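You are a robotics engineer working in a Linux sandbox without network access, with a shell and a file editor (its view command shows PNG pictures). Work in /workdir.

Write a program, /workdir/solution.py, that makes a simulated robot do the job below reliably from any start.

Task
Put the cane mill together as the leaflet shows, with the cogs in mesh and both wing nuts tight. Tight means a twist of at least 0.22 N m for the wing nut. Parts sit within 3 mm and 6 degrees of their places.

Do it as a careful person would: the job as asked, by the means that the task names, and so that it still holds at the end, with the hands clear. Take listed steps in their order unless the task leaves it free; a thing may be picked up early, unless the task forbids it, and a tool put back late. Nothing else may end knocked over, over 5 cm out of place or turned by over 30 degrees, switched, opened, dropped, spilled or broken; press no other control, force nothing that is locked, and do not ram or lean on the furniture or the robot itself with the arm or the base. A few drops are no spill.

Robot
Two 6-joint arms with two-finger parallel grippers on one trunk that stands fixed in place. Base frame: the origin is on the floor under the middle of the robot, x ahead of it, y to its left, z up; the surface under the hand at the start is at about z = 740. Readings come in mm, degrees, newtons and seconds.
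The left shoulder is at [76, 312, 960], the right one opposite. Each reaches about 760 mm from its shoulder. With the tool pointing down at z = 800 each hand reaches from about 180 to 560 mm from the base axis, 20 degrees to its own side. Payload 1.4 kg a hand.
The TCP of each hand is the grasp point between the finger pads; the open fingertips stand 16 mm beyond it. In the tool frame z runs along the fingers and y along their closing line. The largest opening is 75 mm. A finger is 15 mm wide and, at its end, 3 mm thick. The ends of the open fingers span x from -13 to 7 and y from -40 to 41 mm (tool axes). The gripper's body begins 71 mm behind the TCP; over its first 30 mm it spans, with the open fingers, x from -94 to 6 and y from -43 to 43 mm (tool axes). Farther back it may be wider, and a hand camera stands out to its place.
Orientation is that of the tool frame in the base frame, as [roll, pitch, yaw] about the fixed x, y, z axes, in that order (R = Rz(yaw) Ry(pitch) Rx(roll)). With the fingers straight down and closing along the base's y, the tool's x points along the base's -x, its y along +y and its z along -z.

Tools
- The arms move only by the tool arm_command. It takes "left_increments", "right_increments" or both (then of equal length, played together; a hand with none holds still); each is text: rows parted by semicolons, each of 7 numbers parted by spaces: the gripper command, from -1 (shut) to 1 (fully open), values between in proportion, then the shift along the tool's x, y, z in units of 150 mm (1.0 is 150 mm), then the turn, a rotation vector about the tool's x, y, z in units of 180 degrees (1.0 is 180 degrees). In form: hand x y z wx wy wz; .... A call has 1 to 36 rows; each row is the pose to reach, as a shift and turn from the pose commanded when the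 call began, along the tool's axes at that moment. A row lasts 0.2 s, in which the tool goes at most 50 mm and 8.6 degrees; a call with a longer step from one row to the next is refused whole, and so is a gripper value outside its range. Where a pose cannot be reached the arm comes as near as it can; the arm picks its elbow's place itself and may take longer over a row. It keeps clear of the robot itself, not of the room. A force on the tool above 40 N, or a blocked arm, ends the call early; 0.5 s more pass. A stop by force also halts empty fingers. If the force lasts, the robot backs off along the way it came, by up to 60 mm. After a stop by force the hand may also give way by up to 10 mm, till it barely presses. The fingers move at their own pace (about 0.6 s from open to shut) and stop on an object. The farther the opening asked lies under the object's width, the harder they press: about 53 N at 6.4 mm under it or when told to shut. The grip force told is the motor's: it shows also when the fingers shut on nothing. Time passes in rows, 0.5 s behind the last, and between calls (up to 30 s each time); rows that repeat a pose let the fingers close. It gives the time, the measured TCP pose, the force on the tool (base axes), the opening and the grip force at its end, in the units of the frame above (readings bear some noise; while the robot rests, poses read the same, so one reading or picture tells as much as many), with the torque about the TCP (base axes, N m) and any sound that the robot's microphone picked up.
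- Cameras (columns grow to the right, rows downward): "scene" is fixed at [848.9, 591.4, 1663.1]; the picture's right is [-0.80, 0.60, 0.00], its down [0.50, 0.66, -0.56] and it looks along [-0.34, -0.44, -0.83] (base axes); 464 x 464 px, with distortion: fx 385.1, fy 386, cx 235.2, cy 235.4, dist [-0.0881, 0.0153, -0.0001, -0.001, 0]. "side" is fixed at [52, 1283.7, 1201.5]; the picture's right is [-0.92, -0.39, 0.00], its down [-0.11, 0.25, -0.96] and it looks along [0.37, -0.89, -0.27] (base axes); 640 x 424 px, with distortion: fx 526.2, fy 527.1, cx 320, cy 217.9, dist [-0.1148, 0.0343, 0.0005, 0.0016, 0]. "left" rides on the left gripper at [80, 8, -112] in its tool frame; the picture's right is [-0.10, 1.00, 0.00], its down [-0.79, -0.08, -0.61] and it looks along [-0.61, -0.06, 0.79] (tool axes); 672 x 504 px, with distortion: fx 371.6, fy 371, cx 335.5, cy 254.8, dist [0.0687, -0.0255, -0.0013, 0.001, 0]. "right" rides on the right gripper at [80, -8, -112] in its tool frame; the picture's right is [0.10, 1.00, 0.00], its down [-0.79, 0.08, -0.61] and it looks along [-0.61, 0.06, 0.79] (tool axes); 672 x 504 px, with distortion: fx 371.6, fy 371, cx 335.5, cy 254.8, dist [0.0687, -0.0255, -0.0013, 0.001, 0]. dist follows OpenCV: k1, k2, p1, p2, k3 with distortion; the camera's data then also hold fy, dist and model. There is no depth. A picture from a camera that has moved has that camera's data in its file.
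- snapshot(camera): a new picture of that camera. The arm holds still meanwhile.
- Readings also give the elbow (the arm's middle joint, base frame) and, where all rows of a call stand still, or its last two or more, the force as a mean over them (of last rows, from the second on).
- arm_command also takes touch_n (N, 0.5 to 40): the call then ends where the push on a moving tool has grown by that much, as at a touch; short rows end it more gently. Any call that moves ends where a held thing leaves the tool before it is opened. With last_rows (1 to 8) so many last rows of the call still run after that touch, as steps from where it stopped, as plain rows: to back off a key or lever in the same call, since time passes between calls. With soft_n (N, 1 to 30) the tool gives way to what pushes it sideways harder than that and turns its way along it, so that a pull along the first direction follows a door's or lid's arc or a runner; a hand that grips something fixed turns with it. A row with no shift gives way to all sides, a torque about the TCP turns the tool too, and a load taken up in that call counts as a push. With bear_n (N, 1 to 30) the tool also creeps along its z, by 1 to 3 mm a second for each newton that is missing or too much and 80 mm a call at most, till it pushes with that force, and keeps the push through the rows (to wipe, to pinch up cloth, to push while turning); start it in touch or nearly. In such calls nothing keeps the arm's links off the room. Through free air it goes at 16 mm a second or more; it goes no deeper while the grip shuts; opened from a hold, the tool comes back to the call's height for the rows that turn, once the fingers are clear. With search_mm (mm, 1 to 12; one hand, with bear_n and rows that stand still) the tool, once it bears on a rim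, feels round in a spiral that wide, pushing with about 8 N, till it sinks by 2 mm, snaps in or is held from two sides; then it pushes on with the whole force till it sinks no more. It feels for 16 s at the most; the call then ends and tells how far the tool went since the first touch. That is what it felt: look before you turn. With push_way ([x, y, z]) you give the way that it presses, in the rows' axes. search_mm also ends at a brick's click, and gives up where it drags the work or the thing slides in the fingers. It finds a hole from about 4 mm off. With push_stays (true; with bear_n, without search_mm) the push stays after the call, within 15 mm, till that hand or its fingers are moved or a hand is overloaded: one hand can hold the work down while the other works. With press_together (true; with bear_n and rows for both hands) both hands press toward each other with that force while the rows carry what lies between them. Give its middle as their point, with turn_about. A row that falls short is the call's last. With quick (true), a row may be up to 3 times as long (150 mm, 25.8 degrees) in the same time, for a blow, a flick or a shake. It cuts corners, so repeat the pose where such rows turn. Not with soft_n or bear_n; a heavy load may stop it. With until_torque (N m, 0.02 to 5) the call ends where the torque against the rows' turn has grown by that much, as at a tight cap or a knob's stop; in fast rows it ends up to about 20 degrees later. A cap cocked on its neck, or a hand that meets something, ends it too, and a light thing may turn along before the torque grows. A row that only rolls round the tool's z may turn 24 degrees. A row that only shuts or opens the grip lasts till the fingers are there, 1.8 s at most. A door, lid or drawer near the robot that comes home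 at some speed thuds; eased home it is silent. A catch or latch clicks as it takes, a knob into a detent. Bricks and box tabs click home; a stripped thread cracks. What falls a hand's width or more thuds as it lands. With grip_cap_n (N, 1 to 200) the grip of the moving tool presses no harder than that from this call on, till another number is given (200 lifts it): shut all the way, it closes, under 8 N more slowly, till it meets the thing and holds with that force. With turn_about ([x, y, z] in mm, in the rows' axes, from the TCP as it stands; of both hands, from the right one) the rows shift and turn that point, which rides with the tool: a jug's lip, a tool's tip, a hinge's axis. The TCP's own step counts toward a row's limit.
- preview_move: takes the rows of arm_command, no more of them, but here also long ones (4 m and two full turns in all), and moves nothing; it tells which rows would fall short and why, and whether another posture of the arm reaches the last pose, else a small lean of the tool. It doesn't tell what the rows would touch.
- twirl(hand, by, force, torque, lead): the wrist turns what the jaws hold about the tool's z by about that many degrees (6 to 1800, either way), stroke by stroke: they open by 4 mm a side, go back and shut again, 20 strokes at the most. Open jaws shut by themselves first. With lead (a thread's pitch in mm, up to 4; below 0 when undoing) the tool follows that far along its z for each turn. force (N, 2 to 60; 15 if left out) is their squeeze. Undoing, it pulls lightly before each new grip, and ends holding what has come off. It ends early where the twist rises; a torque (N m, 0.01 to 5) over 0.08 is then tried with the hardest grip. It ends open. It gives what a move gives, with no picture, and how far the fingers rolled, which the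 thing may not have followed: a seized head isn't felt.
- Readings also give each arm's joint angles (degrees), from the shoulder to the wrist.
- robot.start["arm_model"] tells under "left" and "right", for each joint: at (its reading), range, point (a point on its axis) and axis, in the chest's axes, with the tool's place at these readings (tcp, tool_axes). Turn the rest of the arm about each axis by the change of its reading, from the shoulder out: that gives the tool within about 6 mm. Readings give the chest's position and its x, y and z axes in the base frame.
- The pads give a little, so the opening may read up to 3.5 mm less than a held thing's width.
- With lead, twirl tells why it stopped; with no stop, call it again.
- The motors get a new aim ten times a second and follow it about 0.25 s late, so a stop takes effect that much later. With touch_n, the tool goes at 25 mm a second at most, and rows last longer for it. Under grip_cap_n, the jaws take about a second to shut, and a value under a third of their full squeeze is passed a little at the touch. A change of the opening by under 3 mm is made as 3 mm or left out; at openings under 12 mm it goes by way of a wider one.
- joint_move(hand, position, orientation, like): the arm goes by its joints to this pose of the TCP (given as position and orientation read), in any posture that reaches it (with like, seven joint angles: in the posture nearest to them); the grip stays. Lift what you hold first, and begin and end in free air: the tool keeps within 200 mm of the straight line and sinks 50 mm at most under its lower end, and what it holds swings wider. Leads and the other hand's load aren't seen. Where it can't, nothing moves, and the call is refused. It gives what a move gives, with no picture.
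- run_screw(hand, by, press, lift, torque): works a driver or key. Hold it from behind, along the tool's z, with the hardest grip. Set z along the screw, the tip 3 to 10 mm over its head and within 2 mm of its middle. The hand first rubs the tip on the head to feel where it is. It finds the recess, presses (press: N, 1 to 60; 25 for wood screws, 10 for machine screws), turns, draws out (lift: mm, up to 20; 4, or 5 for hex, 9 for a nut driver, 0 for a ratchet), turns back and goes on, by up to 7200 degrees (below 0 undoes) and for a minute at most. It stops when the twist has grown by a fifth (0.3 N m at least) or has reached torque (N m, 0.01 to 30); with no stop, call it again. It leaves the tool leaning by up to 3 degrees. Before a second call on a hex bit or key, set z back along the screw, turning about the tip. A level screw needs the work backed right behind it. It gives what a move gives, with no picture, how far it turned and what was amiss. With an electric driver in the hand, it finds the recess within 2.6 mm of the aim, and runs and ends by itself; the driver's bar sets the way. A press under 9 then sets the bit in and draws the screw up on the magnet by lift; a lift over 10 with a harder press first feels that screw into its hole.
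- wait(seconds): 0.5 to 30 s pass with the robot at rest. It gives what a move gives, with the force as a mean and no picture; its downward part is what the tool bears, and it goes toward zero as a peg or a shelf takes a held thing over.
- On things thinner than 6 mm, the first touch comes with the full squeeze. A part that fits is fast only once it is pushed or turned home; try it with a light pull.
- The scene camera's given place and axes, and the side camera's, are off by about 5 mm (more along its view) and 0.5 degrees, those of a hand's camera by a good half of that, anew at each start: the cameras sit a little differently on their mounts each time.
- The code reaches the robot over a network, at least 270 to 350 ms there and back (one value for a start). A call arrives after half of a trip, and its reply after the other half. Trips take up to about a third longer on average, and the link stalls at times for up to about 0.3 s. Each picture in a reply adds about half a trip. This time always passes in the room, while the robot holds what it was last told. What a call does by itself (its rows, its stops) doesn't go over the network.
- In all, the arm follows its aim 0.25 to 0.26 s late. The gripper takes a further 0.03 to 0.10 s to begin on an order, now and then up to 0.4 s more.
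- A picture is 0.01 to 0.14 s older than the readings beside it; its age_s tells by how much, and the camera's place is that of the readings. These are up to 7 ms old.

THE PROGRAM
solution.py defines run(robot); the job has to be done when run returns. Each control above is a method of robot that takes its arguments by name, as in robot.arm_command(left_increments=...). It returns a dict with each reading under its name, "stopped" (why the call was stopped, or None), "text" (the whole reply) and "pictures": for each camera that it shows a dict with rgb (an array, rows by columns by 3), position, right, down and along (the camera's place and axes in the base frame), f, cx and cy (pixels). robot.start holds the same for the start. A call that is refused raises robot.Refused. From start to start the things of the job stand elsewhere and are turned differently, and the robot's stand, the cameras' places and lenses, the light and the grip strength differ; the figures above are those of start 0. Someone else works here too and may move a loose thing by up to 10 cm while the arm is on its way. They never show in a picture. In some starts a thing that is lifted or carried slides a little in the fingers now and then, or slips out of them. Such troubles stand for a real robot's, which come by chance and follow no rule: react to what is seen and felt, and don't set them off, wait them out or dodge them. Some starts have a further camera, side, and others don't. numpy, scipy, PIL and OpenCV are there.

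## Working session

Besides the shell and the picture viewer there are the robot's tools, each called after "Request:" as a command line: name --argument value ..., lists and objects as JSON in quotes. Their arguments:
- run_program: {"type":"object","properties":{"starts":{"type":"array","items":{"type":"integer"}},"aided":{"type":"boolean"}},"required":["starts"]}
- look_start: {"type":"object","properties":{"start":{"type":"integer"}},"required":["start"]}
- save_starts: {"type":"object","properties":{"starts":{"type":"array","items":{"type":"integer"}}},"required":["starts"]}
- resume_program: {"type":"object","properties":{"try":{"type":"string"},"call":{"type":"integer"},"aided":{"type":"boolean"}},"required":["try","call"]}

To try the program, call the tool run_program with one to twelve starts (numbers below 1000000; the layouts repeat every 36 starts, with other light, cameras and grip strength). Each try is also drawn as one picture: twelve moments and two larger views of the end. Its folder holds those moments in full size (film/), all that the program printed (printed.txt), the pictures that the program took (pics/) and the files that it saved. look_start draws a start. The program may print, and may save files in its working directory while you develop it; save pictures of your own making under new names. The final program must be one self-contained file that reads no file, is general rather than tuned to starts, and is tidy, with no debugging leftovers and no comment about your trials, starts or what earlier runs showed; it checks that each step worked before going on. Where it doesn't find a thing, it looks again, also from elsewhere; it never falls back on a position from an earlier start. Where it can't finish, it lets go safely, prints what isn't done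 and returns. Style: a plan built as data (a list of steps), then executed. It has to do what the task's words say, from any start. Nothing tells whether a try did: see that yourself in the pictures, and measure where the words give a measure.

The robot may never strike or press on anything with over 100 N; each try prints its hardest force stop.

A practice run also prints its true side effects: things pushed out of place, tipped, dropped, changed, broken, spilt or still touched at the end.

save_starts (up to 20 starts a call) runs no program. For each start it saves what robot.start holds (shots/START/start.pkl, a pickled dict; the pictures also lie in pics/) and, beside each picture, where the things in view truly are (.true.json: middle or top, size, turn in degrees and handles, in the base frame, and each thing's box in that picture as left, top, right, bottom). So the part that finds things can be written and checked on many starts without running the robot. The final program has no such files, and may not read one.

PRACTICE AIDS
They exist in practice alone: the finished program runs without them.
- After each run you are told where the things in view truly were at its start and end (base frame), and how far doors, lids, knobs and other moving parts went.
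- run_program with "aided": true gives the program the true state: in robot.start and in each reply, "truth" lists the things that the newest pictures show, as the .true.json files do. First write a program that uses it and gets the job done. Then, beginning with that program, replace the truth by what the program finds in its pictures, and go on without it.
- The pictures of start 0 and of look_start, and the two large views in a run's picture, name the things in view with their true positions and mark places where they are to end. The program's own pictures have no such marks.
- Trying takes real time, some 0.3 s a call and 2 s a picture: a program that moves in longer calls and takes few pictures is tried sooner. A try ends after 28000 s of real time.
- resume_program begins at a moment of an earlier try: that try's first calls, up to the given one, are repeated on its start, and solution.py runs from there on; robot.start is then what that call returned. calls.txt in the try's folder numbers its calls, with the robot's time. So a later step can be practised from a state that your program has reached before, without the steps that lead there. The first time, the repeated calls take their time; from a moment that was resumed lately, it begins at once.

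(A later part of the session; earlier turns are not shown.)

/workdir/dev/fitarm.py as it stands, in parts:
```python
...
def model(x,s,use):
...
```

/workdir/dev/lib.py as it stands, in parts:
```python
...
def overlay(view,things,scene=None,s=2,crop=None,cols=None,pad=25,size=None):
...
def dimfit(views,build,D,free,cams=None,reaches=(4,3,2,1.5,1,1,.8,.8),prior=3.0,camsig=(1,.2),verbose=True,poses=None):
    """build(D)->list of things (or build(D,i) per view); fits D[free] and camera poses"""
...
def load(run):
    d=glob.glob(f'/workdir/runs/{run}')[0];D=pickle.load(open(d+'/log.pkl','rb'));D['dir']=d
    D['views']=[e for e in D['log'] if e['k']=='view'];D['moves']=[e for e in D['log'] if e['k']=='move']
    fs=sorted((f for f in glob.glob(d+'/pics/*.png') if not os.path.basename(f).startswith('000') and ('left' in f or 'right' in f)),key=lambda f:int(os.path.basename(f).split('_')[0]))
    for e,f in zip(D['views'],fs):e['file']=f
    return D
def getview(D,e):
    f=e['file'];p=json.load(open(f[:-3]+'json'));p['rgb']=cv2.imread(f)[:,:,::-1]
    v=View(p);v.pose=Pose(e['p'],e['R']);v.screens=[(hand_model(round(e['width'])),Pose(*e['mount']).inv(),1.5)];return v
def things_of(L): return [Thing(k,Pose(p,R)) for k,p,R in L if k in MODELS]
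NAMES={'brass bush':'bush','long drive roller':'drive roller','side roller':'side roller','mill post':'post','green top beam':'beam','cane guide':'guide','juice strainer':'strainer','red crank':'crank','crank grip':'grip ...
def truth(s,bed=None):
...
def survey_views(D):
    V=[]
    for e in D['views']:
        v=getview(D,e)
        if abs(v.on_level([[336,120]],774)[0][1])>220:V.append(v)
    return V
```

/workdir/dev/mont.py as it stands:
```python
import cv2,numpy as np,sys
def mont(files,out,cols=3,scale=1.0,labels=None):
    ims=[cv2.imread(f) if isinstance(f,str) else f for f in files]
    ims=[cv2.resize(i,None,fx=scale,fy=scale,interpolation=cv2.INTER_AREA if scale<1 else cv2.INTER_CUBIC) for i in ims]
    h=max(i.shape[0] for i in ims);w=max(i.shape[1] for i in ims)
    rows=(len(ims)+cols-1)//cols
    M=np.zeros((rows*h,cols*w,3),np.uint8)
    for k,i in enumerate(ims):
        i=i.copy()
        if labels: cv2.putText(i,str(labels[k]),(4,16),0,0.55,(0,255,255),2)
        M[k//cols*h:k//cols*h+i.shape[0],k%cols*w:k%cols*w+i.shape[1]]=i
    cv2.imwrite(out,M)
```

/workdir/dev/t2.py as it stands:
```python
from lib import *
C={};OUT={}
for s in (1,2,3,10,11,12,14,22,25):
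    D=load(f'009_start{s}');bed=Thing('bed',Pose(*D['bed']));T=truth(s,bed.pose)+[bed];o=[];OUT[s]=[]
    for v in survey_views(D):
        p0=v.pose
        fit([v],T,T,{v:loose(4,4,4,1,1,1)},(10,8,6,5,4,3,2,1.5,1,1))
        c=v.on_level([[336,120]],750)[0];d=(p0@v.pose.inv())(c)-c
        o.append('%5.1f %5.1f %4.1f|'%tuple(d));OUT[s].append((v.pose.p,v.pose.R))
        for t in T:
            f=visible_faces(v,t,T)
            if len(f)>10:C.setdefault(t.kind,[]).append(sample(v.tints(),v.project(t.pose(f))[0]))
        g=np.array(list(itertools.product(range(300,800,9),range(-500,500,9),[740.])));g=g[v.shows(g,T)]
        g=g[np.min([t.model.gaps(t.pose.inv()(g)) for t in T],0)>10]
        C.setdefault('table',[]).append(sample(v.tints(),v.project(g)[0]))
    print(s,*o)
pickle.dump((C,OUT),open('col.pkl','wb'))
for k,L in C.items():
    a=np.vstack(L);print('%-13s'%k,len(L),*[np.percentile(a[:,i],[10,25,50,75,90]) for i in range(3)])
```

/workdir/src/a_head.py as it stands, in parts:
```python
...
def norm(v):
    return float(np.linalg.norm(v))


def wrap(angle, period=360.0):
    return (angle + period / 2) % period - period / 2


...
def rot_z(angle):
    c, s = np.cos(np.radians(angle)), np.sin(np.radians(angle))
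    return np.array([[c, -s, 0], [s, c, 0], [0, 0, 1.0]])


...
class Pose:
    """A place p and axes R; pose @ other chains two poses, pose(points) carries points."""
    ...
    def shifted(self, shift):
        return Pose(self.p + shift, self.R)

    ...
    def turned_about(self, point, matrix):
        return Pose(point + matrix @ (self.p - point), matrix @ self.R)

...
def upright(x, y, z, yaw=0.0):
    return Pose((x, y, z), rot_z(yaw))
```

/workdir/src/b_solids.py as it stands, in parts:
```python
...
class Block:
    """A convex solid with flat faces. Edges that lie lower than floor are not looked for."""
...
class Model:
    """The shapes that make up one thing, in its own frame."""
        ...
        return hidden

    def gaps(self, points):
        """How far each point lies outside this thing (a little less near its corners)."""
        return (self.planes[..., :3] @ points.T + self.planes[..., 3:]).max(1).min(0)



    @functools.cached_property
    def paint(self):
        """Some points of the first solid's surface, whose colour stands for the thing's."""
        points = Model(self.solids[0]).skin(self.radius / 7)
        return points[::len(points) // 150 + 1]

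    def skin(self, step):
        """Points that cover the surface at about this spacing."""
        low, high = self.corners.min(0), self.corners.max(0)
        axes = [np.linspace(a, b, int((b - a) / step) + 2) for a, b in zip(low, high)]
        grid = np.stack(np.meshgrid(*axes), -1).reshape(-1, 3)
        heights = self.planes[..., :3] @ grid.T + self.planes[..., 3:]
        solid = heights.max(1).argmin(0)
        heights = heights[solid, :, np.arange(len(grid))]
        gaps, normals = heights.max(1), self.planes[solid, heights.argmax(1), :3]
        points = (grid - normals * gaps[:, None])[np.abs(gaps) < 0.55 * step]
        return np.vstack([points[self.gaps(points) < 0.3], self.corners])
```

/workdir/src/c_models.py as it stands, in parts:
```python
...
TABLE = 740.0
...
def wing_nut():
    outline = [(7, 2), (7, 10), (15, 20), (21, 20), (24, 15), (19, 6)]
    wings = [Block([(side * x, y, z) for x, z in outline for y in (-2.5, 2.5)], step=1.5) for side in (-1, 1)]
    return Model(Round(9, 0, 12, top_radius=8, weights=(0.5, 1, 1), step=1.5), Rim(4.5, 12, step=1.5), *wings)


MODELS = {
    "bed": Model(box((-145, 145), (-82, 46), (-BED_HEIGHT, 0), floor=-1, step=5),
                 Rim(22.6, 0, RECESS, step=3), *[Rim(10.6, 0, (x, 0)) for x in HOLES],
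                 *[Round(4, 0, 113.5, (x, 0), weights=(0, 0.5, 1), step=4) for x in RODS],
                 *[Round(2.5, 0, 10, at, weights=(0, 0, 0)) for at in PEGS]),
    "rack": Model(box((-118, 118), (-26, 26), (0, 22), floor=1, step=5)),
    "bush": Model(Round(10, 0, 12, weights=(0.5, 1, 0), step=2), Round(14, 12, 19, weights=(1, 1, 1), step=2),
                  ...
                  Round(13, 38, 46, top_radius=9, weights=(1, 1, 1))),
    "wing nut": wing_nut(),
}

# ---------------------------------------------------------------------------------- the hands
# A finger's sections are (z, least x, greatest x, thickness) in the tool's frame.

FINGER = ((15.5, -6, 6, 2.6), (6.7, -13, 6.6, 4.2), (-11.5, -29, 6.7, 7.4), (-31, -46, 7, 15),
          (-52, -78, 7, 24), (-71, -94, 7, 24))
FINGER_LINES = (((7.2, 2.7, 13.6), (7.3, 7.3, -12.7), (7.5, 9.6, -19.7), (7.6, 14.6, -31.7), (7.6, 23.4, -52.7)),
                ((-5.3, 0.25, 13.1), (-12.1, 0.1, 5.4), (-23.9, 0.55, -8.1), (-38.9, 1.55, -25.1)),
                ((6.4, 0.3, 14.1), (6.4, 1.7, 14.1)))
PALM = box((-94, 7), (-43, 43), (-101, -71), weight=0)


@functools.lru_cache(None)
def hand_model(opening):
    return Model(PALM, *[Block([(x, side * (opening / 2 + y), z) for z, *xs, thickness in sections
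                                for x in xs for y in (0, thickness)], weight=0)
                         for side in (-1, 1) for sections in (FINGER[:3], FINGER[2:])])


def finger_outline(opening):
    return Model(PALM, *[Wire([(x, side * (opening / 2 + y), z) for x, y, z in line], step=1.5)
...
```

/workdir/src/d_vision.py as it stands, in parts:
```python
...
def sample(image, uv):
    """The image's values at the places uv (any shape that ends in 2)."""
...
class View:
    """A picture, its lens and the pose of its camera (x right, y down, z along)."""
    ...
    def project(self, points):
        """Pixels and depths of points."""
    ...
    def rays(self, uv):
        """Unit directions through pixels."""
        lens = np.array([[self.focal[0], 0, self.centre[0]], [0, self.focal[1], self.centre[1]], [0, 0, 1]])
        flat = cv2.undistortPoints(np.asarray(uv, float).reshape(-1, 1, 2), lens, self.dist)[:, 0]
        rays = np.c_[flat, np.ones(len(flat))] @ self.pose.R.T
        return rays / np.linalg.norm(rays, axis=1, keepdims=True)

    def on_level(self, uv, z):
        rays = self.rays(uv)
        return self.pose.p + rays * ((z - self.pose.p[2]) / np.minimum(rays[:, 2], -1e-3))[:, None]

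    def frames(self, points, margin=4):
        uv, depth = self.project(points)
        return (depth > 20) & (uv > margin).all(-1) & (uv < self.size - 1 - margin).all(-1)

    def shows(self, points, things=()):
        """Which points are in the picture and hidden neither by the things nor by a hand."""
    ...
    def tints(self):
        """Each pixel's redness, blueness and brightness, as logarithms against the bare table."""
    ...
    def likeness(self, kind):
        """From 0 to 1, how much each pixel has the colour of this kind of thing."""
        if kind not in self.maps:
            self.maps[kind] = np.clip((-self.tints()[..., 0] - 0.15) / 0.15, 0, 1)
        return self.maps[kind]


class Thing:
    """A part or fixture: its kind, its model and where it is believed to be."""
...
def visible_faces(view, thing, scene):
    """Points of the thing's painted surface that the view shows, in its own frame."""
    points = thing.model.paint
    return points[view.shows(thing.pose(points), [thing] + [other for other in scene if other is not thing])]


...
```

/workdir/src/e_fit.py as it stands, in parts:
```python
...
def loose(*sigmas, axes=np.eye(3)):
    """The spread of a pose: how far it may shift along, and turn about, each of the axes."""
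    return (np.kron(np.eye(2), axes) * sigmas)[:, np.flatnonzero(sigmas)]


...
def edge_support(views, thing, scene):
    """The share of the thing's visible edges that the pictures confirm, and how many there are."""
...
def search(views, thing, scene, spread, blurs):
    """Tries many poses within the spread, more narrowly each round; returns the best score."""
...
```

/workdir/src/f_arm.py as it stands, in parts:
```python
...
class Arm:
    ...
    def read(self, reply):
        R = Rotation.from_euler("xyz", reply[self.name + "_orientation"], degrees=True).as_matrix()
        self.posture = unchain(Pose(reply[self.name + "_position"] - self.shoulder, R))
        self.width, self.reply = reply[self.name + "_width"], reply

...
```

```bash
cd /workdir; python - <<'E'
s=open('src/b_solids.py').read()
a=s.index("\n\n    @functools.cached_property\n    def paint");b=s.index("    def skin(self, step)")
s=s[:a].rstrip('\n')+'''

    @functools.cached_property
    def paint(self):
        """Some points inside the biggest solid, whose colour in a picture stands for the thing's."""
        body = Model(max(self.solids, key=lambda solid: np.ptp(solid.corners, axis=0).prod()))
        points = body.skin(body.radius / 6)
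        return body.middle + 0.7 * (points[::len(points) // 80 + 1] - body.middle)

'''+s[b:]
open('src/b_solids.py','w').write(s)
s=open('src/d_vision.py').read()
s=s.replace('''    """Points of the thing's painted surface that the view shows, in its own frame."""
    points = thing.model.paint
    return points[view.shows(thing.pose(points), [thing] + [other for other in scene if other is not thing])]''','''    """Points of the thing's body that the view shows, in its own frame."""
    points = thing.model.paint
    return points[view.shows(thing.pose(points), [other for other in scene if other is not thing])]''')
open('src/d_vision.py','w').write(s)
E
cd dev; python t2.py | tail -12; python - <<'E'
from lib import *
C,_=pickle.load(open('col.pkl','rb'))
cols={'table':(128,128,128),'bush':(0,160,255),'post':(255,200,0),'rack':(255,0,0),'beam':(0,200,0),'guide':(0,255,255),'strainer':(255,255,255),'grip':(255,0,255),'crank':(0,0,255),'side roller':(100,100,255)}
im=np.zeros((600,1500,3),np.uint8)
for k,c in cols.items():
    a=np.vstack(C[k]);a=a[::len(a)//1200+1]
    for r,b,l in a:
        for o,y in((0,-b*380+120),(750,-l*190+130)): cv2.circle(im,(int(o+280+r*400),int(y)),1,c,-1)
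for o in(0,750):
    for r in np.arange(-.6,1.2,.2):cv2.putText(im,'%.1f'%r,(int(o+270+r*400),595),0,.4,(255,255,255))
for b in np.arange(-1.2,.3,.2):cv2.putText(im,'%.1f'%b,(0,int(-b*380+124)),0,.4,(255,255,255))
for b in np.arange(-2.4,.7,.4):cv2.putText(im,'%.1f'%b,(750,int(-b*190+134)),0,.4,(255,255,255))
cv2.imwrite('m1.png',im)
E
```

```text
bush          105 [0.09 0.23 0.32 0.37 0.42] [-0.9  -0.82 -0.75 -0.65 -0.46] [-1.54 -0.99 -0.46 -0.18  0.1 ]
post          38 [0.17 0.23 0.25 0.28 0.3 ] [-0.37 -0.34 -0.31 -0.28 -0.26] [-0.94 -0.75 -0.58 -0.41  0.01]
table         54 [-0.08 -0.02 -0.    0.02  0.03] [-0.03 -0.01 -0.    0.02  0.09] [-0.24 -0.11  0.    0.13  0.33]
drive roller  15 [0.11 0.35 0.45 0.5  0.54] [-0.33 -0.25 -0.16 -0.08 -0.  ] [-1.56 -1.36 -0.97 -0.54 -0.32]
side roller   30 [0.08 0.33 0.45 0.52 0.55] [-0.35 -0.29 -0.19 -0.07 -0.  ] [-1.58 -1.31 -0.95 -0.66 -0.42]
rack          16 [0.18 0.21 0.24 0.26 0.28] [-0.27 -0.25 -0.23 -0.21 -0.18] [-0.77 -0.55 -0.31 -0.17 -0.05]
bed           27 [-0.59 -0.56 -0.52 -0.49 -0.47] [-0.19 -0.16 -0.13 -0.12 -0.1 ] [-0.45 -0.37 -0.29 -0.18 -0.08]
guide         25 [0.12 0.24 0.28 0.31 0.33] [-1.18 -1.12 -1.07 -0.99 -0.31] [-0.75 -0.54 -0.33 -0.13  0.01]
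beam          19 [-0.58 -0.55 -0.51 -0.44 -0.35] [-0.23 -0.18 -0.14 -0.11 -0.09] [-1.19 -0.87 -0.15 -0.06  0.03]
strainer      22 [-0.11 -0.09 -0.07 -0.03 -0.  ] [-0.03  0.02  0.07  0.11  0.13] [-1.1  -0.92 -0.73 -0.56 -0.35]
crank         20 [0.78 0.93 0.99 1.03 1.07] [-0.09 -0.04 -0.01  0.01  0.04] [-1.34 -0.89 -0.77 -0.69 -0.53]
grip          23 [0.16 0.22 0.27 0.32 0.36] [-0.21 -0.17 -0.13 -0.08 -0.03] [-1.86 -1.72 -1.42 -1.11 -0.88]
```

View /workdir/dev/m1.png

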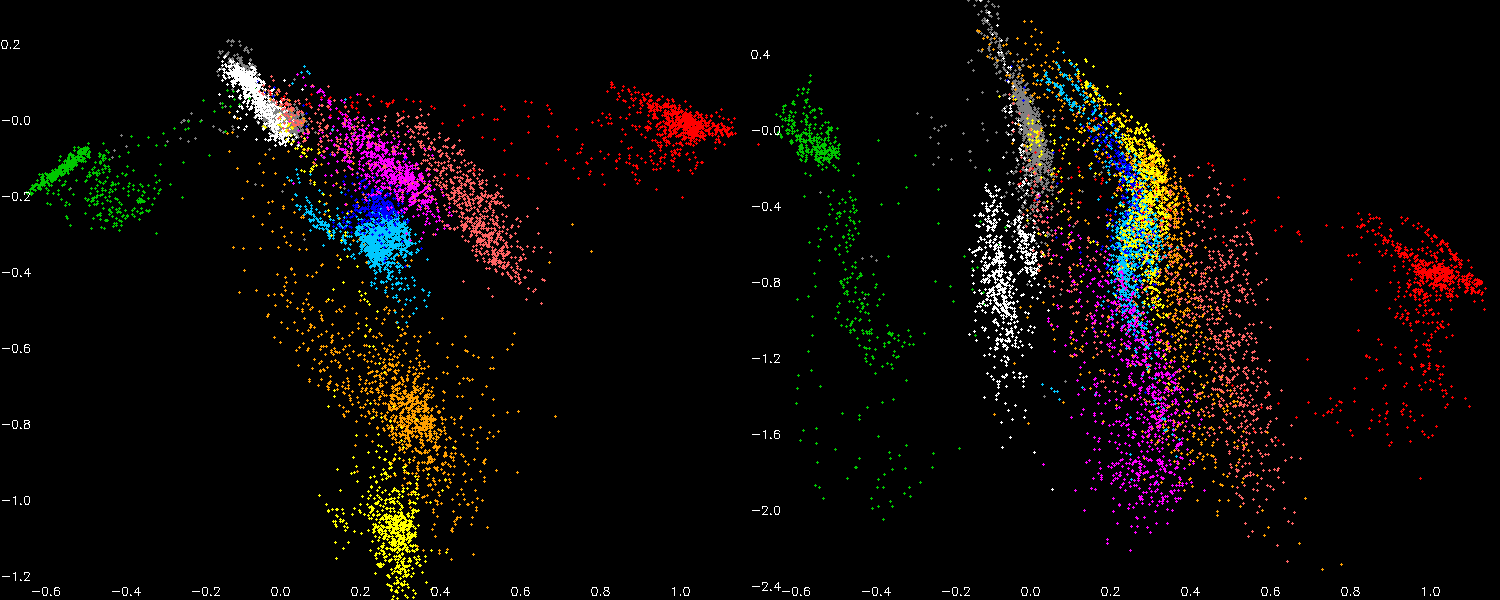

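```bash
cd /workdir/dev; python - <<'E'
from lib import *
R={}
for s in range(36):
    T=truth(s);d={}
    for t in T:
        sh=vec(60,300*np.sign(t.pose.p[1]));d.setdefault(t.kind,[]).append(norm(t.pose.p[:2]-sh))
    for k,v in d.items():R.setdefault(k,[]).append(max(v))
for k,v in R.items():print('%-12s'%k,*np.sort(v).round().astype(int)[::-1][[0,1,2,3,4,5,6,8,11,17,24,35]])
Y={}
G=[]
for s in range(36):
    T=truth(s)
    for t in T:
        Y.setdefault(t.kind,[]).append(t.pose.yaw)
        if t.kind not in('rack','drive roller','side roller'):
            g=min((u.model.gaps(u.pose.inv()(t.pose(t.model.skin(4)))).min(),u.kind) for u in T+[Thing('bed',upright(520,40,774,-90))] if u is not t);G.append((round(g[0]),t.kind,g[1],s))
for k,v in Y.items():print(k,round(min(v)),round(max(v)),end='; ')
print()
for k in Y:
    print(k,sorted(g for g in G if g[1]==k)[:3])
print([ (round(t.pose.p[0]),round(t.pose.p[1]),round(t.pose.yaw)) for s in range(0,36,3) for t in truth(s) if t.kind=='rack'])
E
```

```text
bush         693 689 688 687 681 675 673 651 643 618 606 514
drive roller 527 524 517 512 493 491 491 472 458 440 429 351
side roller  614 611 605 600 580 577 574 557 545 526 515 438
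post         670 663 647 641 619 615 614 606 578 556 531 477
beam         541 524 523 522 518 513 511 508 499 486 457 381
guide        713 681 672 666 665 661 660 656 644 628 605 556
strainer     608 586 558 544 543 535 533 517 507 474 446 386
crank        520 511 496 475 474 474 473 471 449 427 388 301
grip         632 627 620 609 607 596 588 580 542 521 468 374
rack         527 524 517 512 493 491 491 472 458 440 429 351
bush -128 -51; drive roller -112 -72; side roller -112 -72; post -129 -53; beam -10 13; guide -124 -50; strainer -121 -58; crank -16 16; grip -126 -51; rack -22 18; 
bush [(18, 'bush', 'post', 6), (20, 'bush', 'bush', 5), (20, 'bush', 'bush', 5)]
drive roller []
side roller []
post [(19, 'post', 'bush', 6), (19, 'post', 'bush', 35), (20, 'post', 'bush', 17)]
beam [(11, 'beam', 'bed', 30), (13, 'beam', 'bed', 16), (14, 'beam', 'bed', 13)]
guide [(15, 'guide', 'grip', 24), (24, 'guide', 'beam', 30), (25, 'guide', 'crank', 33)]
strainer [(18, 'strainer', 'grip', 33), (20, 'strainer', 'grip', 10), (21, 'strainer', 'guide', 15)]
crank [(17, 'crank', 'beam', 28), (18, 'crank', 'beam', 1), (18, 'crank', 'beam', 31)]
grip [(22, 'grip', 'guide', 24), (29, 'grip', 'strainer', 33), (31, 'grip', 'crank', 1)]
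rack []
[(486, 237, -4), (408, 258, -1), (581, 247, 2), (480, 246, 4), (531, 269, 13), (549, 259, 5), (468, 250, 1), (577, 280, 3), (490, 268, 12), (501, 270, 11), (488, 235, 0), (485, 250, -16)]
```

```bash
cd /workdir/dev; python - <<'E'
from lib import *
C,OUT=pickle.load(open('col.pkl','rb'))
D=load('009_start14');V=survey_views(D)
for v,p in zip(V,OUT[14]):v.pose=Pose(*p)
print(V[0].on_level([[333/.95,106/.95]],740),V[1].on_level([[349,234]],740),V[4].on_level([[562,285]],740),V[3].on_level([[580/.95,169/.95],[525/.95,250/.95]],740))
def tri(L):
    A=np.zeros((3,3));b=np.zeros(3)
    for v,uv in L:
        r=v.rays([uv])[0];M=np.eye(3)-np.outer(r,r);A+=M;b+=M@v.pose.p
    return np.linalg.solve(A,b)
print(V[0].on_level([[354/.95,205/.95]],740),V[1].on_level([[(993-638)/.95,308/.95]],740))
ims=[]
for s in range(0,36,3):
    S=pickle.load(open(f'/workdir/shots/{s}/start.pkl','rb'));v=View(S['pictures']['scene'])
    xs,ys=np.arange(1000,250,-2.5),np.arange(650,-600,-2.5)
    g=np.stack([*np.meshgrid(xs,ys,indexing='ij'),np.full((len(xs),len(ys)),740.)],-1)
    ims.append(sample(v.rgb,v.project(g)[0])[:,:,::-1])
mont(ims,'m1.png',4,.85)
E
```

```text
[[684.72 366.27 740.  ]] [[683.81 362.64 740.  ]] [[755.77 -58.53 740.  ]] [[754.01 -55.26 740.  ]
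 [936.59 -11.75 740.  ]]
[[865.74 402.95 740.  ]] [[867.53 405.05 740.  ]]
```

View /workdir/dev/m1.png

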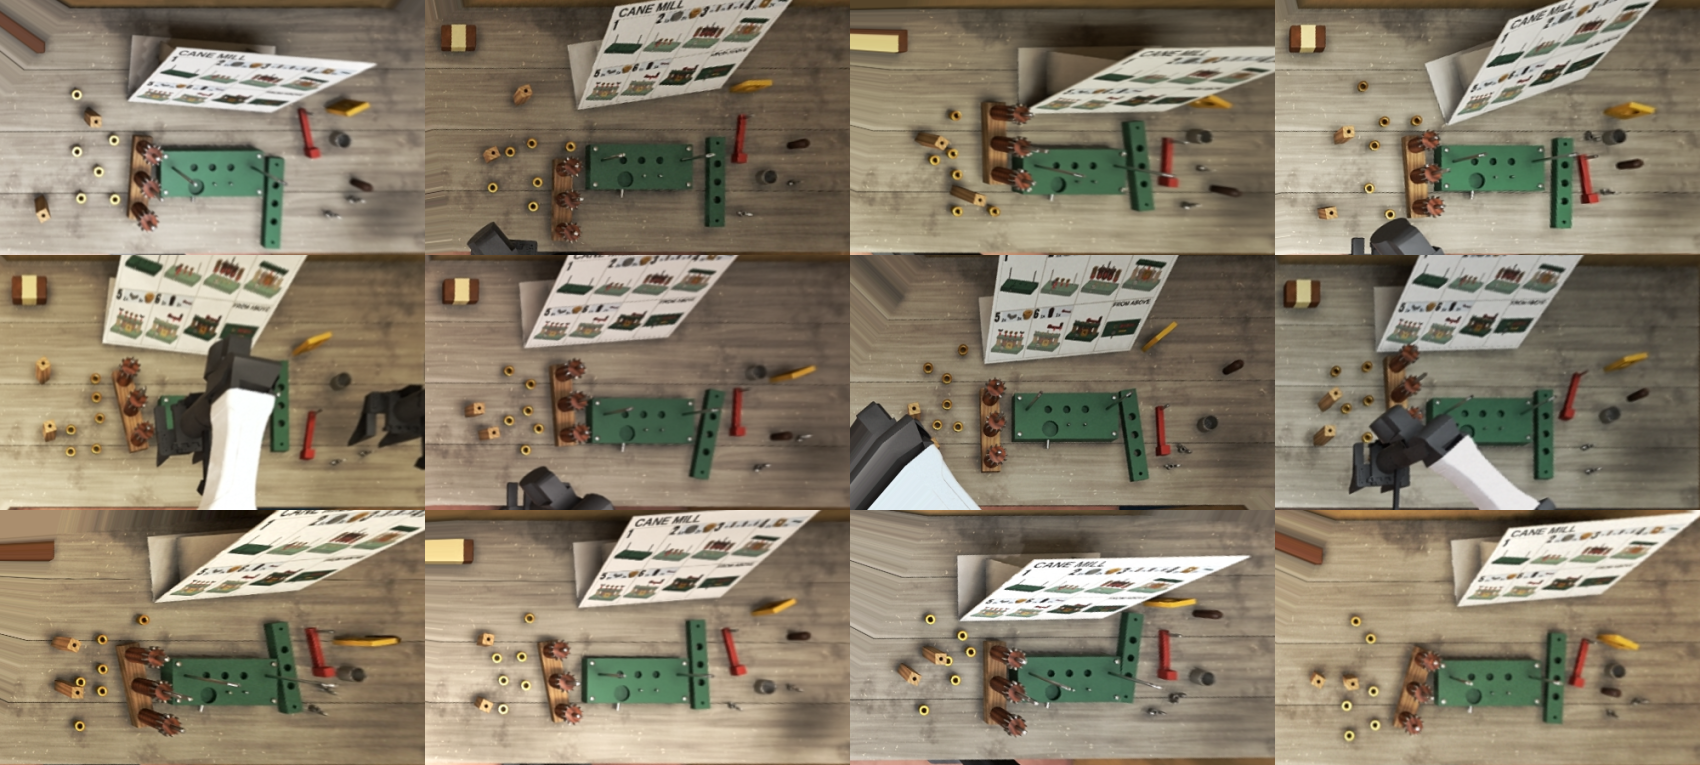

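```bash
cd /workdir/dev; python - <<'E'
from lib import *
C,OUT=pickle.load(open('col.pkl','rb'))
D=load('009_start14');V=[getview(D,e) for e in D['views']]
V=[V[i] for i in (0,2,5,6,7,9,11,12,13)]
def build(d):
    w,h,p=d['w']/2,d['h'],d['d']/2
    return [Thing('l',upright(d['x'],d['y'],740,d['yaw']),Model(Block([(s*w,y,z) for s in(-1,1) for y,z in((-p,0),(p,0),(0,h))],step=6)))]
d=dict(w=428,h=280,d=187,x=720+92,y=153+16,yaw=-80)
for h in (200,230,260,290):
    d['h']=h;print(h,edge_support(V,build(d)[0],[]))
for h in (210,250,290):
    d['h']=h;dimfit(V,build,d,list(d),reaches=(25,20,15,12,8,6,4,3,3,2,2),prior=30,cams=False)
mont([overlay(v,build(d),s=.6) for v in V],'m1.png',5)
E
```

```text
200 (np.float64(0.2504957334168277), np.float64(993.6000000000001))
230 (np.float64(0.2652770999509336), np.float64(904.4))
260 (np.float64(0.2776871645591353), np.float64(875.4))
290 (np.float64(0.26799069880903903), np.float64(853.7999999999998))
med|res| 1.162 w=436.57(0.15) h=201.10(0.14) d=151.12(0.90) x=796.68(0.42) y=168.37(0.12) yaw=-78.54(0.04)
med|res| 0.936 w=435.92(0.16) h=247.10(0.12) d=156.61(0.79) x=800.15(0.38) y=170.02(0.12) yaw=-77.93(0.03)
med|res| 0.923 w=434.46(0.17) h=263.60(0.18) d=158.25(0.86) x=800.93(0.41) y=170.75(0.14) yaw=-77.87(0.03)
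```

View /workdir/dev/m1.png

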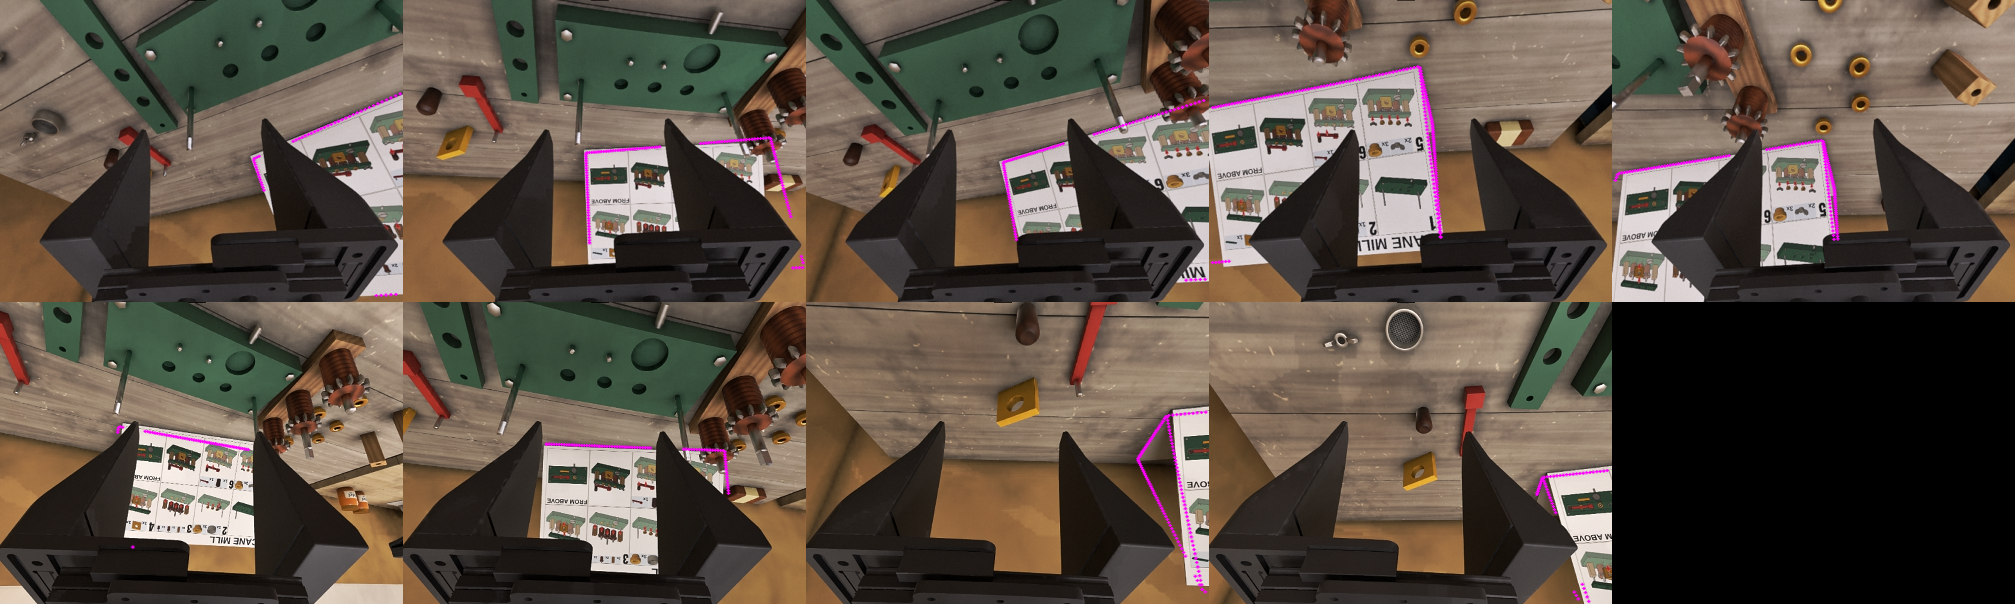

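```bash
cd /workdir; python - <<'E'
s=open('src/c_models.py').read()
s=s.replace('''    "rack": Model(''','''    "leaflet": Model(Block([(x, y, z) for x in (-218, 218) for y, z in ((-85, 0), (85, 0), (0, 285))], step=8)),
    "rack": Model(''')
s=s.replace('''    "wing nut": wing_nut(),
}
''','''    "wing nut": wing_nut(),
}

# The turn after which a thing is the same again; round things are left out.
PERIODS = {"bed": 360, "leaflet": 180, "rack": 180, "side roller": 30, "drive roller": 90, "post": 90,
           "beam": 180, "guide": 180, "crank": 360, "wing nut": 180}

# Ranges of redness, blueness and brightness, as logarithms against the bare table.
GREEN = (-0.9, -0.25), (-0.5, 0.15), (-3, 1)
WOOD = (0.1, 0.37), (-0.46, -0.16), (-1.5, 0.6)
IRON_RED = (0.33, 0.7), (-0.5, 0.08), (-3, 0)
COLOURS = {
    "bed": GREEN, "beam": GREEN, "rack": WOOD, "post": WOOD, "side roller": IRON_RED, "drive roller": IRON_RED,
    "leaflet": ((-0.25, -0.02), (0.02, 0.3), (0.15, 2)),
    "bush": ((-0.05, 0.55), (-1.05, -0.46), (-2, 0.8)),
    "guide": ((0.08, 0.45), (-1.5, -0.8), (-1.3, 0.6)),
    "crank": ((0.6, 1.5), (-0.3, 0.25), (-2.2, 0.3)),
    "grip": ((0.1, 0.48), (-0.33, 0.08), (-3, -0.7)),
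    "strainer": ((-0.22, 0.04), (-0.06, 0.25), (-2, -0.35)),
    "wing nut": ((-0.22, 0.06), (-0.12, 0.25), (-2.5, -0.4)),
}
''')
open('src/c_models.py','w').write(s)
s=open('src/d_vision.py').read()
s=s.replace('''            self.maps[kind] = np.clip((-self.tints()[..., 0] - 0.15) / 0.15, 0, 1)
''','''            low, high = np.array(COLOURS[kind], np.float32).T
            inside = np.minimum(self.tints() - low, high - self.tints()) / np.float32([0.08, 0.08, 0.25])
            self.maps[kind] = np.clip(0.5 + inside.min(2), 0, 1)
''')
open('src/d_vision.py','w').write(s)
s=open('src/b_solids.py').read()
s=s.replace('''    @functools.cached_property
    def paint(self):
        """Some points inside the biggest solid, whose colour in a picture stands for the thing's."""
        body = Model(max(self.solids, key=lambda solid: np.ptp(solid.corners, axis=0).prod()))
        points = body.skin(body.radius / 6)
        return body.middle + 0.7 * (points[::len(points) // 80 + 1] - body.middle)
''','''    @functools.cached_property
    def body(self):
        """The biggest of the solids."""
        return Model(max(self.solids, key=lambda solid: np.ptp(solid.corners, axis=0).prod()))

    @functools.cached_property
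    def paint(self):
        """Some points inside the body, whose colour in a picture stands for the thing's."""
        points = self.body.skin(self.body.radius / 6)
        return self.body.middle + 0.7 * (points[::len(points) // 80 + 1] - self.body.middle)
''')
open('src/b_solids.py','w').write(s)
E
cat > src/g_find.py <<'E'
# ------------------------------------------------------------------------ finding the things

def colour_peaks(views, kind, stance, scene):
    """Poses in this stance, likeliest first, at which the views show the kind's colour and outline."""
    body = MODELS[kind].body
    middle = stance(body.middle)
    level, spacing = min(middle[2], TABLE + 60), 3.0 if body.radius < 200 else 6.0
    grid = np.stack(np.meshgrid(np.arange(200, 960, spacing), np.arange(-700, 700, spacing), [level], indexing="ij"), -1)
    votes, counts = np.zeros((2, grid.size // 3), np.float32)
    for view in views:
        seen = view.shows(grid.reshape(-1, 3), scene)
        votes[seen] += sample(view.likeness(kind), view.project(grid.reshape(-1, 3)[seen])[0]) - 0.3
        counts += seen
    votes = (votes / (counts + 0.3)).reshape(grid.shape[:2])
    steps = np.arange(-int(body.radius / spacing) - 7, int(body.radius / spacing) + 8) * spacing
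    patch = np.stack(np.meshgrid(steps + middle[0], steps + middle[1], [level], indexing="ij"), -1).reshape(-1, 3)
    is_round = stance.tilt % 180 < 1 and PERIODS.get(kind, 0) <= 90
    yaws = [0] if is_round else np.arange(0, 180 if stance.tilt < 1 and PERIODS[kind] == 180 else 360,
                                          np.clip(600 / body.radius, 4, 15))
    turned, matches = [stance.turned_about(middle, rot_z(yaw)) for yaw in yaws], []
    for pose in turned:
        gaps = body.gaps(pose.inv()(patch)).reshape(len(steps), -1)
        inside, round_about = gaps < 1, (gaps > 7) & (gaps < 20)
        stencil = inside / inside.sum() - 0.4 * round_about / round_about.sum()
        matches.append(cv2.filter2D(votes, -1, stencil, borderType=cv2.BORDER_CONSTANT))
    best, which = np.max(matches, 0), np.argmax(matches, 0)
    peaks = np.argwhere((best > 0.08) & (best == cv2.dilate(best, np.ones((7, 7), np.uint8))))
    return [turned[which[i, j]].shifted((grid[i, j, 0] - middle) * (1, 1, 0))
            for i, j in sorted(peaks, key=lambda peak: -best[tuple(peak)])]


def colour_share(view, thing, scene):
    points = thing.pose(visible_faces(view, thing, scene))
    return sample(view.likeness(thing.kind), view.project(points)[0]).sum() / (len(points) + 1) if len(points) else 0.0


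def pin_down(view, thing, scene, shift, swing):
    """Fits a resting thing that is within so many mm and degrees; returns how well the view confirms it."""
    swing *= thing.kind in PERIODS or 1 < thing.pose.tilt < 179
    pixels = shift * view.focal[0] / norm(thing.pose(thing.model.middle) - view.pose.p)
    blurs = [blur for blur in (10, 6, 4, 2) if blur < max(0.4 * pixels, 5)]
    search([view], thing, scene, loose(shift, shift, 0, 0, 0, swing), blurs)
    fit([view], [thing], scene, {thing: loose(3, 3, 1.5, 0.3, 0.3, 0.3 * swing)}, (3, 2, 2, 1.5, 1, 1))
    support, count = edge_support([view], thing, scene)
    return support * min(1.0, count / 25) * min(1.0, 0.4 + 2 * colour_share(view, thing, scene))


def detect(views, kind, stance, scene, count):
    """Up to so many things of this kind that rest in this stance and are not in the scene yet."""
    found = []
    for pose in colour_peaks(views, kind, stance, scene)[:3 * count + 5]:
        others = scene + found
        if any(other.model.body.gaps(other.pose.inv()(pose([MODELS[kind].body.middle])))[0] < 3 for other in others):
            continue
        tries = []
        for view in sorted(views, key=lambda view: -visibility(view, Thing(kind, pose), others))[:2]:
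            thing = Thing(kind, pose)
            thing.support = pin_down(view, thing, others, 6 + thing.model.radius / 6, min(PERIODS.get(kind, 45) / 2, 45))
            tries.append(thing)
        best = max(tries, key=lambda thing: thing.support)
        if best.support > 0.4:
            found.append(best)
        if sum(thing.support > 0.62 for thing in found) == count:
            break
    return sorted(found, key=lambda thing: -thing.support)[:count]


def visibility(view, thing, scene):
    """How well the view shows the thing: all of it matters more than nearness."""
    share = len(visible_faces(view, thing, scene)) / len(thing.model.paint)
    return share ** 3 * view.frames(thing.pose(thing.model.corners)).mean() ** 2 / norm(thing.pose.p - view.pose.p)


E
mv src/g_cell.py src/h_cell.py; mv src/h_survey.py src/i_survey.py
cat > dev/t2.py <<'E'
from lib import *
import time
INV=[('leaflet',1,0),('drive roller',1,6),('side roller',2,6),('post',2,0),('beam',1,0),('guide',1,0),('crank',1,0),('grip',1,0),('strainer',1,0),('bush',6,0),('wing nut',2,0)]
for s in map(int,sys.argv[1:]):
    D=load(f'009_start{s}');bed=Thing('bed',Pose(*D['bed']));T=truth(s,bed.pose);V=survey_views(D);S=[bed];o=[];t0=time.time()
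    for k,n,z in INV:
        F=detect(V,k,upright(0,0,TABLE+z),S,n);S+=F
        for f in F:
            c=[t for t in T if t.kind==k]
            if c:
                t=min(c,key=lambda t:norm(t.pose.p-f.pose.p));e=norm(t.pose.p-f.pose.p);y=wrap(t.pose.yaw-f.pose.yaw,PERIODS.get(k,.01))
                o.append('%s %.2f%s'%(k[:3],f.support,'' if e<10 and abs(y)<6 else '!%.0f/%.0f'%(e,y)))
            else:o.append('%s %.2f(%.0f,%.0f,%.0f)'%(k[:3],f.support,*f.pose.p[:2],f.pose.yaw))
        if len(F)<n:o.append('MISS '+k)
    print(s,round(time.time()-t0),*o)
    mont([overlay(v,S,s=.95,cols=[(255,0,255)]) for v in V],'m1.png',3)
E
cd dev; python t2.py 1 2 3 14
```

```text
1 7 lea 0.59(805,-48,92) dri 0.58!4/30 sid 0.61 sid 0.53 pos 0.68 MISS post bea 0.84 gui 0.69 cra 0.60 gri 0.52 str 0.75 bus 0.70 bus 0.67 bus 0.66 bus 0.64 bus 0.63 bus 0.63 MISS wing nut
2 7 lea 0.60(826,-35,91) dri 0.58!84/28 sid 0.56 sid 0.53!84/7 pos 0.71 pos 0.62 bea 0.89 gui 0.77 cra 0.60!129/168 gri 0.55 str 0.63 bus 0.56 bus 0.55 bus 0.54 bus 0.50 bus 0.46 MISS bush MISS wing nut
3 7 lea 0.57(698,-24,92) dri 0.54 sid 0.56 sid 0.45 pos 0.74 pos 0.60 bea 0.80 gui 0.71 MISS crank gri 0.62 str 0.68 bus 0.71 bus 0.70 bus 0.69 bus 0.67 bus 0.64 bus 0.57 MISS wing nut
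14 7 lea 0.53(693,154,91) dri 0.72 sid 0.61 sid 0.57 pos 0.66 pos 0.61 bea 0.88 gui 0.76 cra 0.44 gri 0.54 str 0.66 bus 0.65 bus 0.62 bus 0.59 bus 0.58 bus 0.49 MISS bush MISS wing nut
```

View /workdir/dev/m1.png

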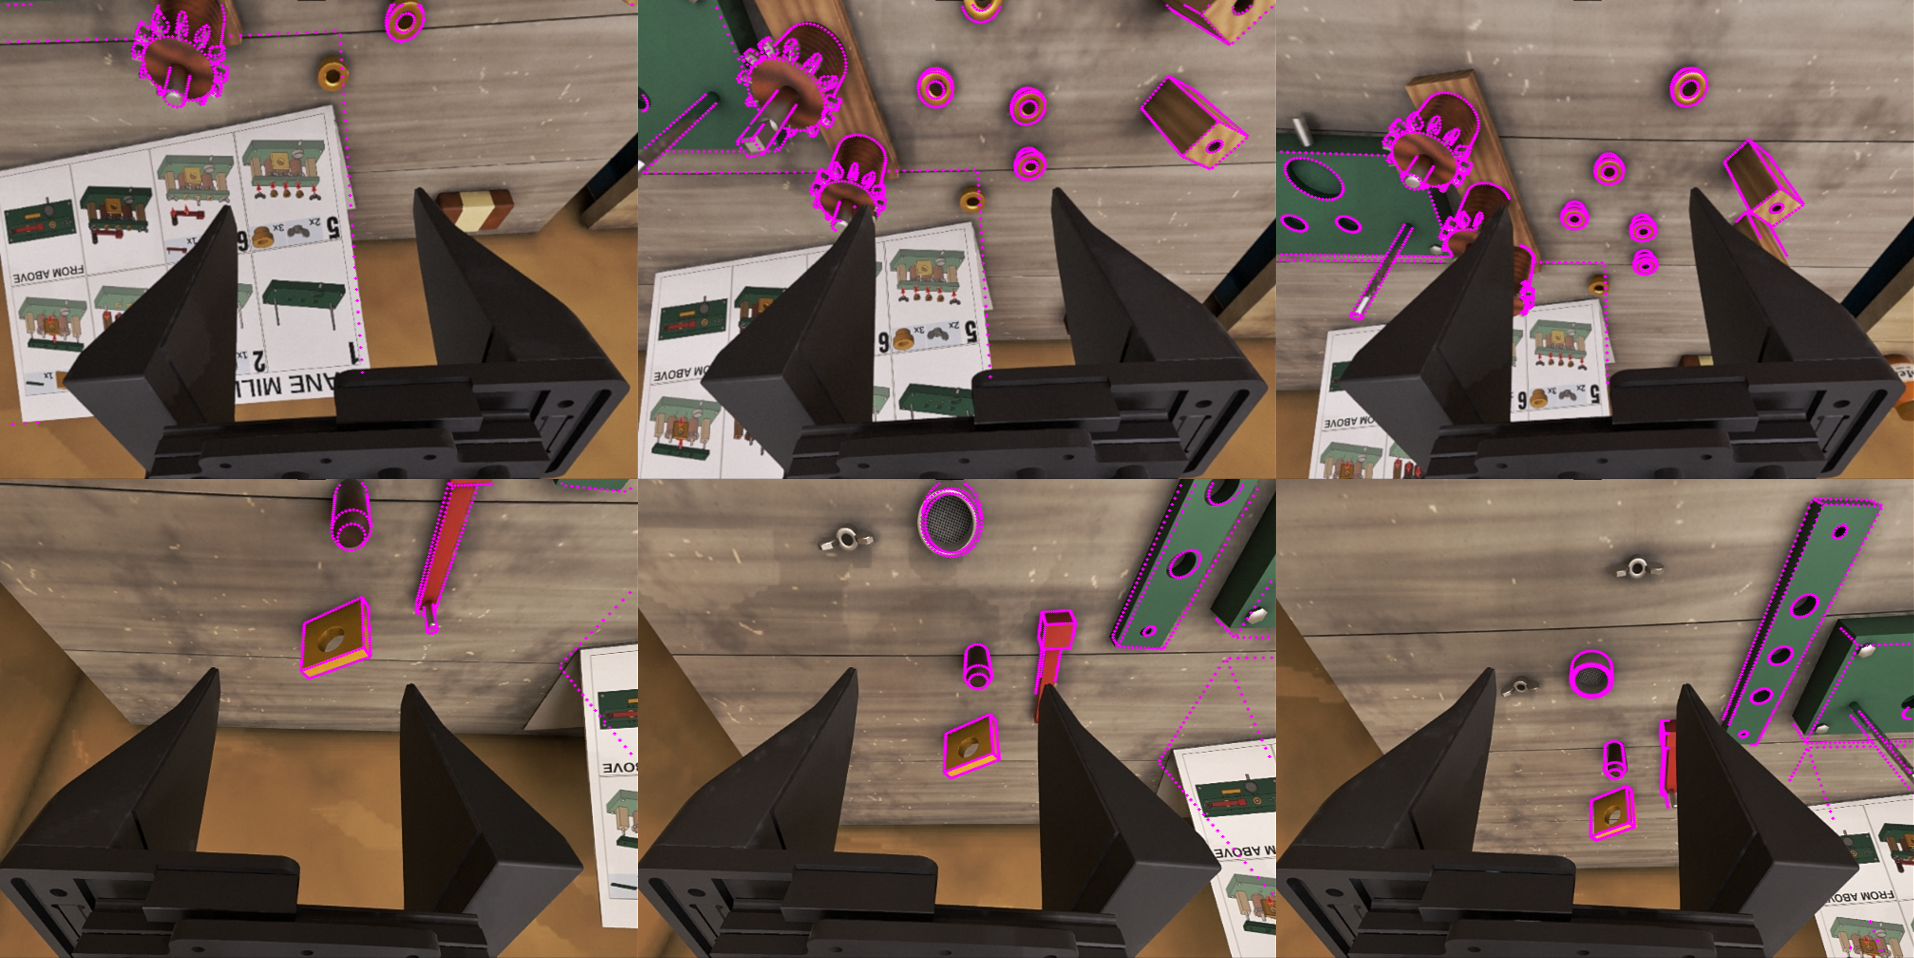

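```bash
cd /workdir/dev; python - <<'E'
from lib import *
D=load('009_start14');V=survey_views(D)
ims=[]
import itertools
for s in (1,2,3,10,11,12,14,22,25):
    D=load(f'009_start{s}');bed=Thing('bed',Pose(*D['bed']));T=truth(s,bed.pose)+[bed];V=survey_views(D)[3:]
    for p in colour_peaks(V,'wing nut',upright(0,0,740),T)[:8]:
        if p.p[1]>-200 or p.p[0]>620:continue
        v=max(V,key=lambda v:visibility(v,Thing('wing nut',p),T));u,d=v.project(p.p+UP*6);r=30*371/d
        ims.append(overlay(v,[],crop=(u[0]-r,u[1]-r,u[0]+r,u[1]+r),size=190))
mont(ims[:40],'m1.png',10)
E
```

```text
(no output)
```

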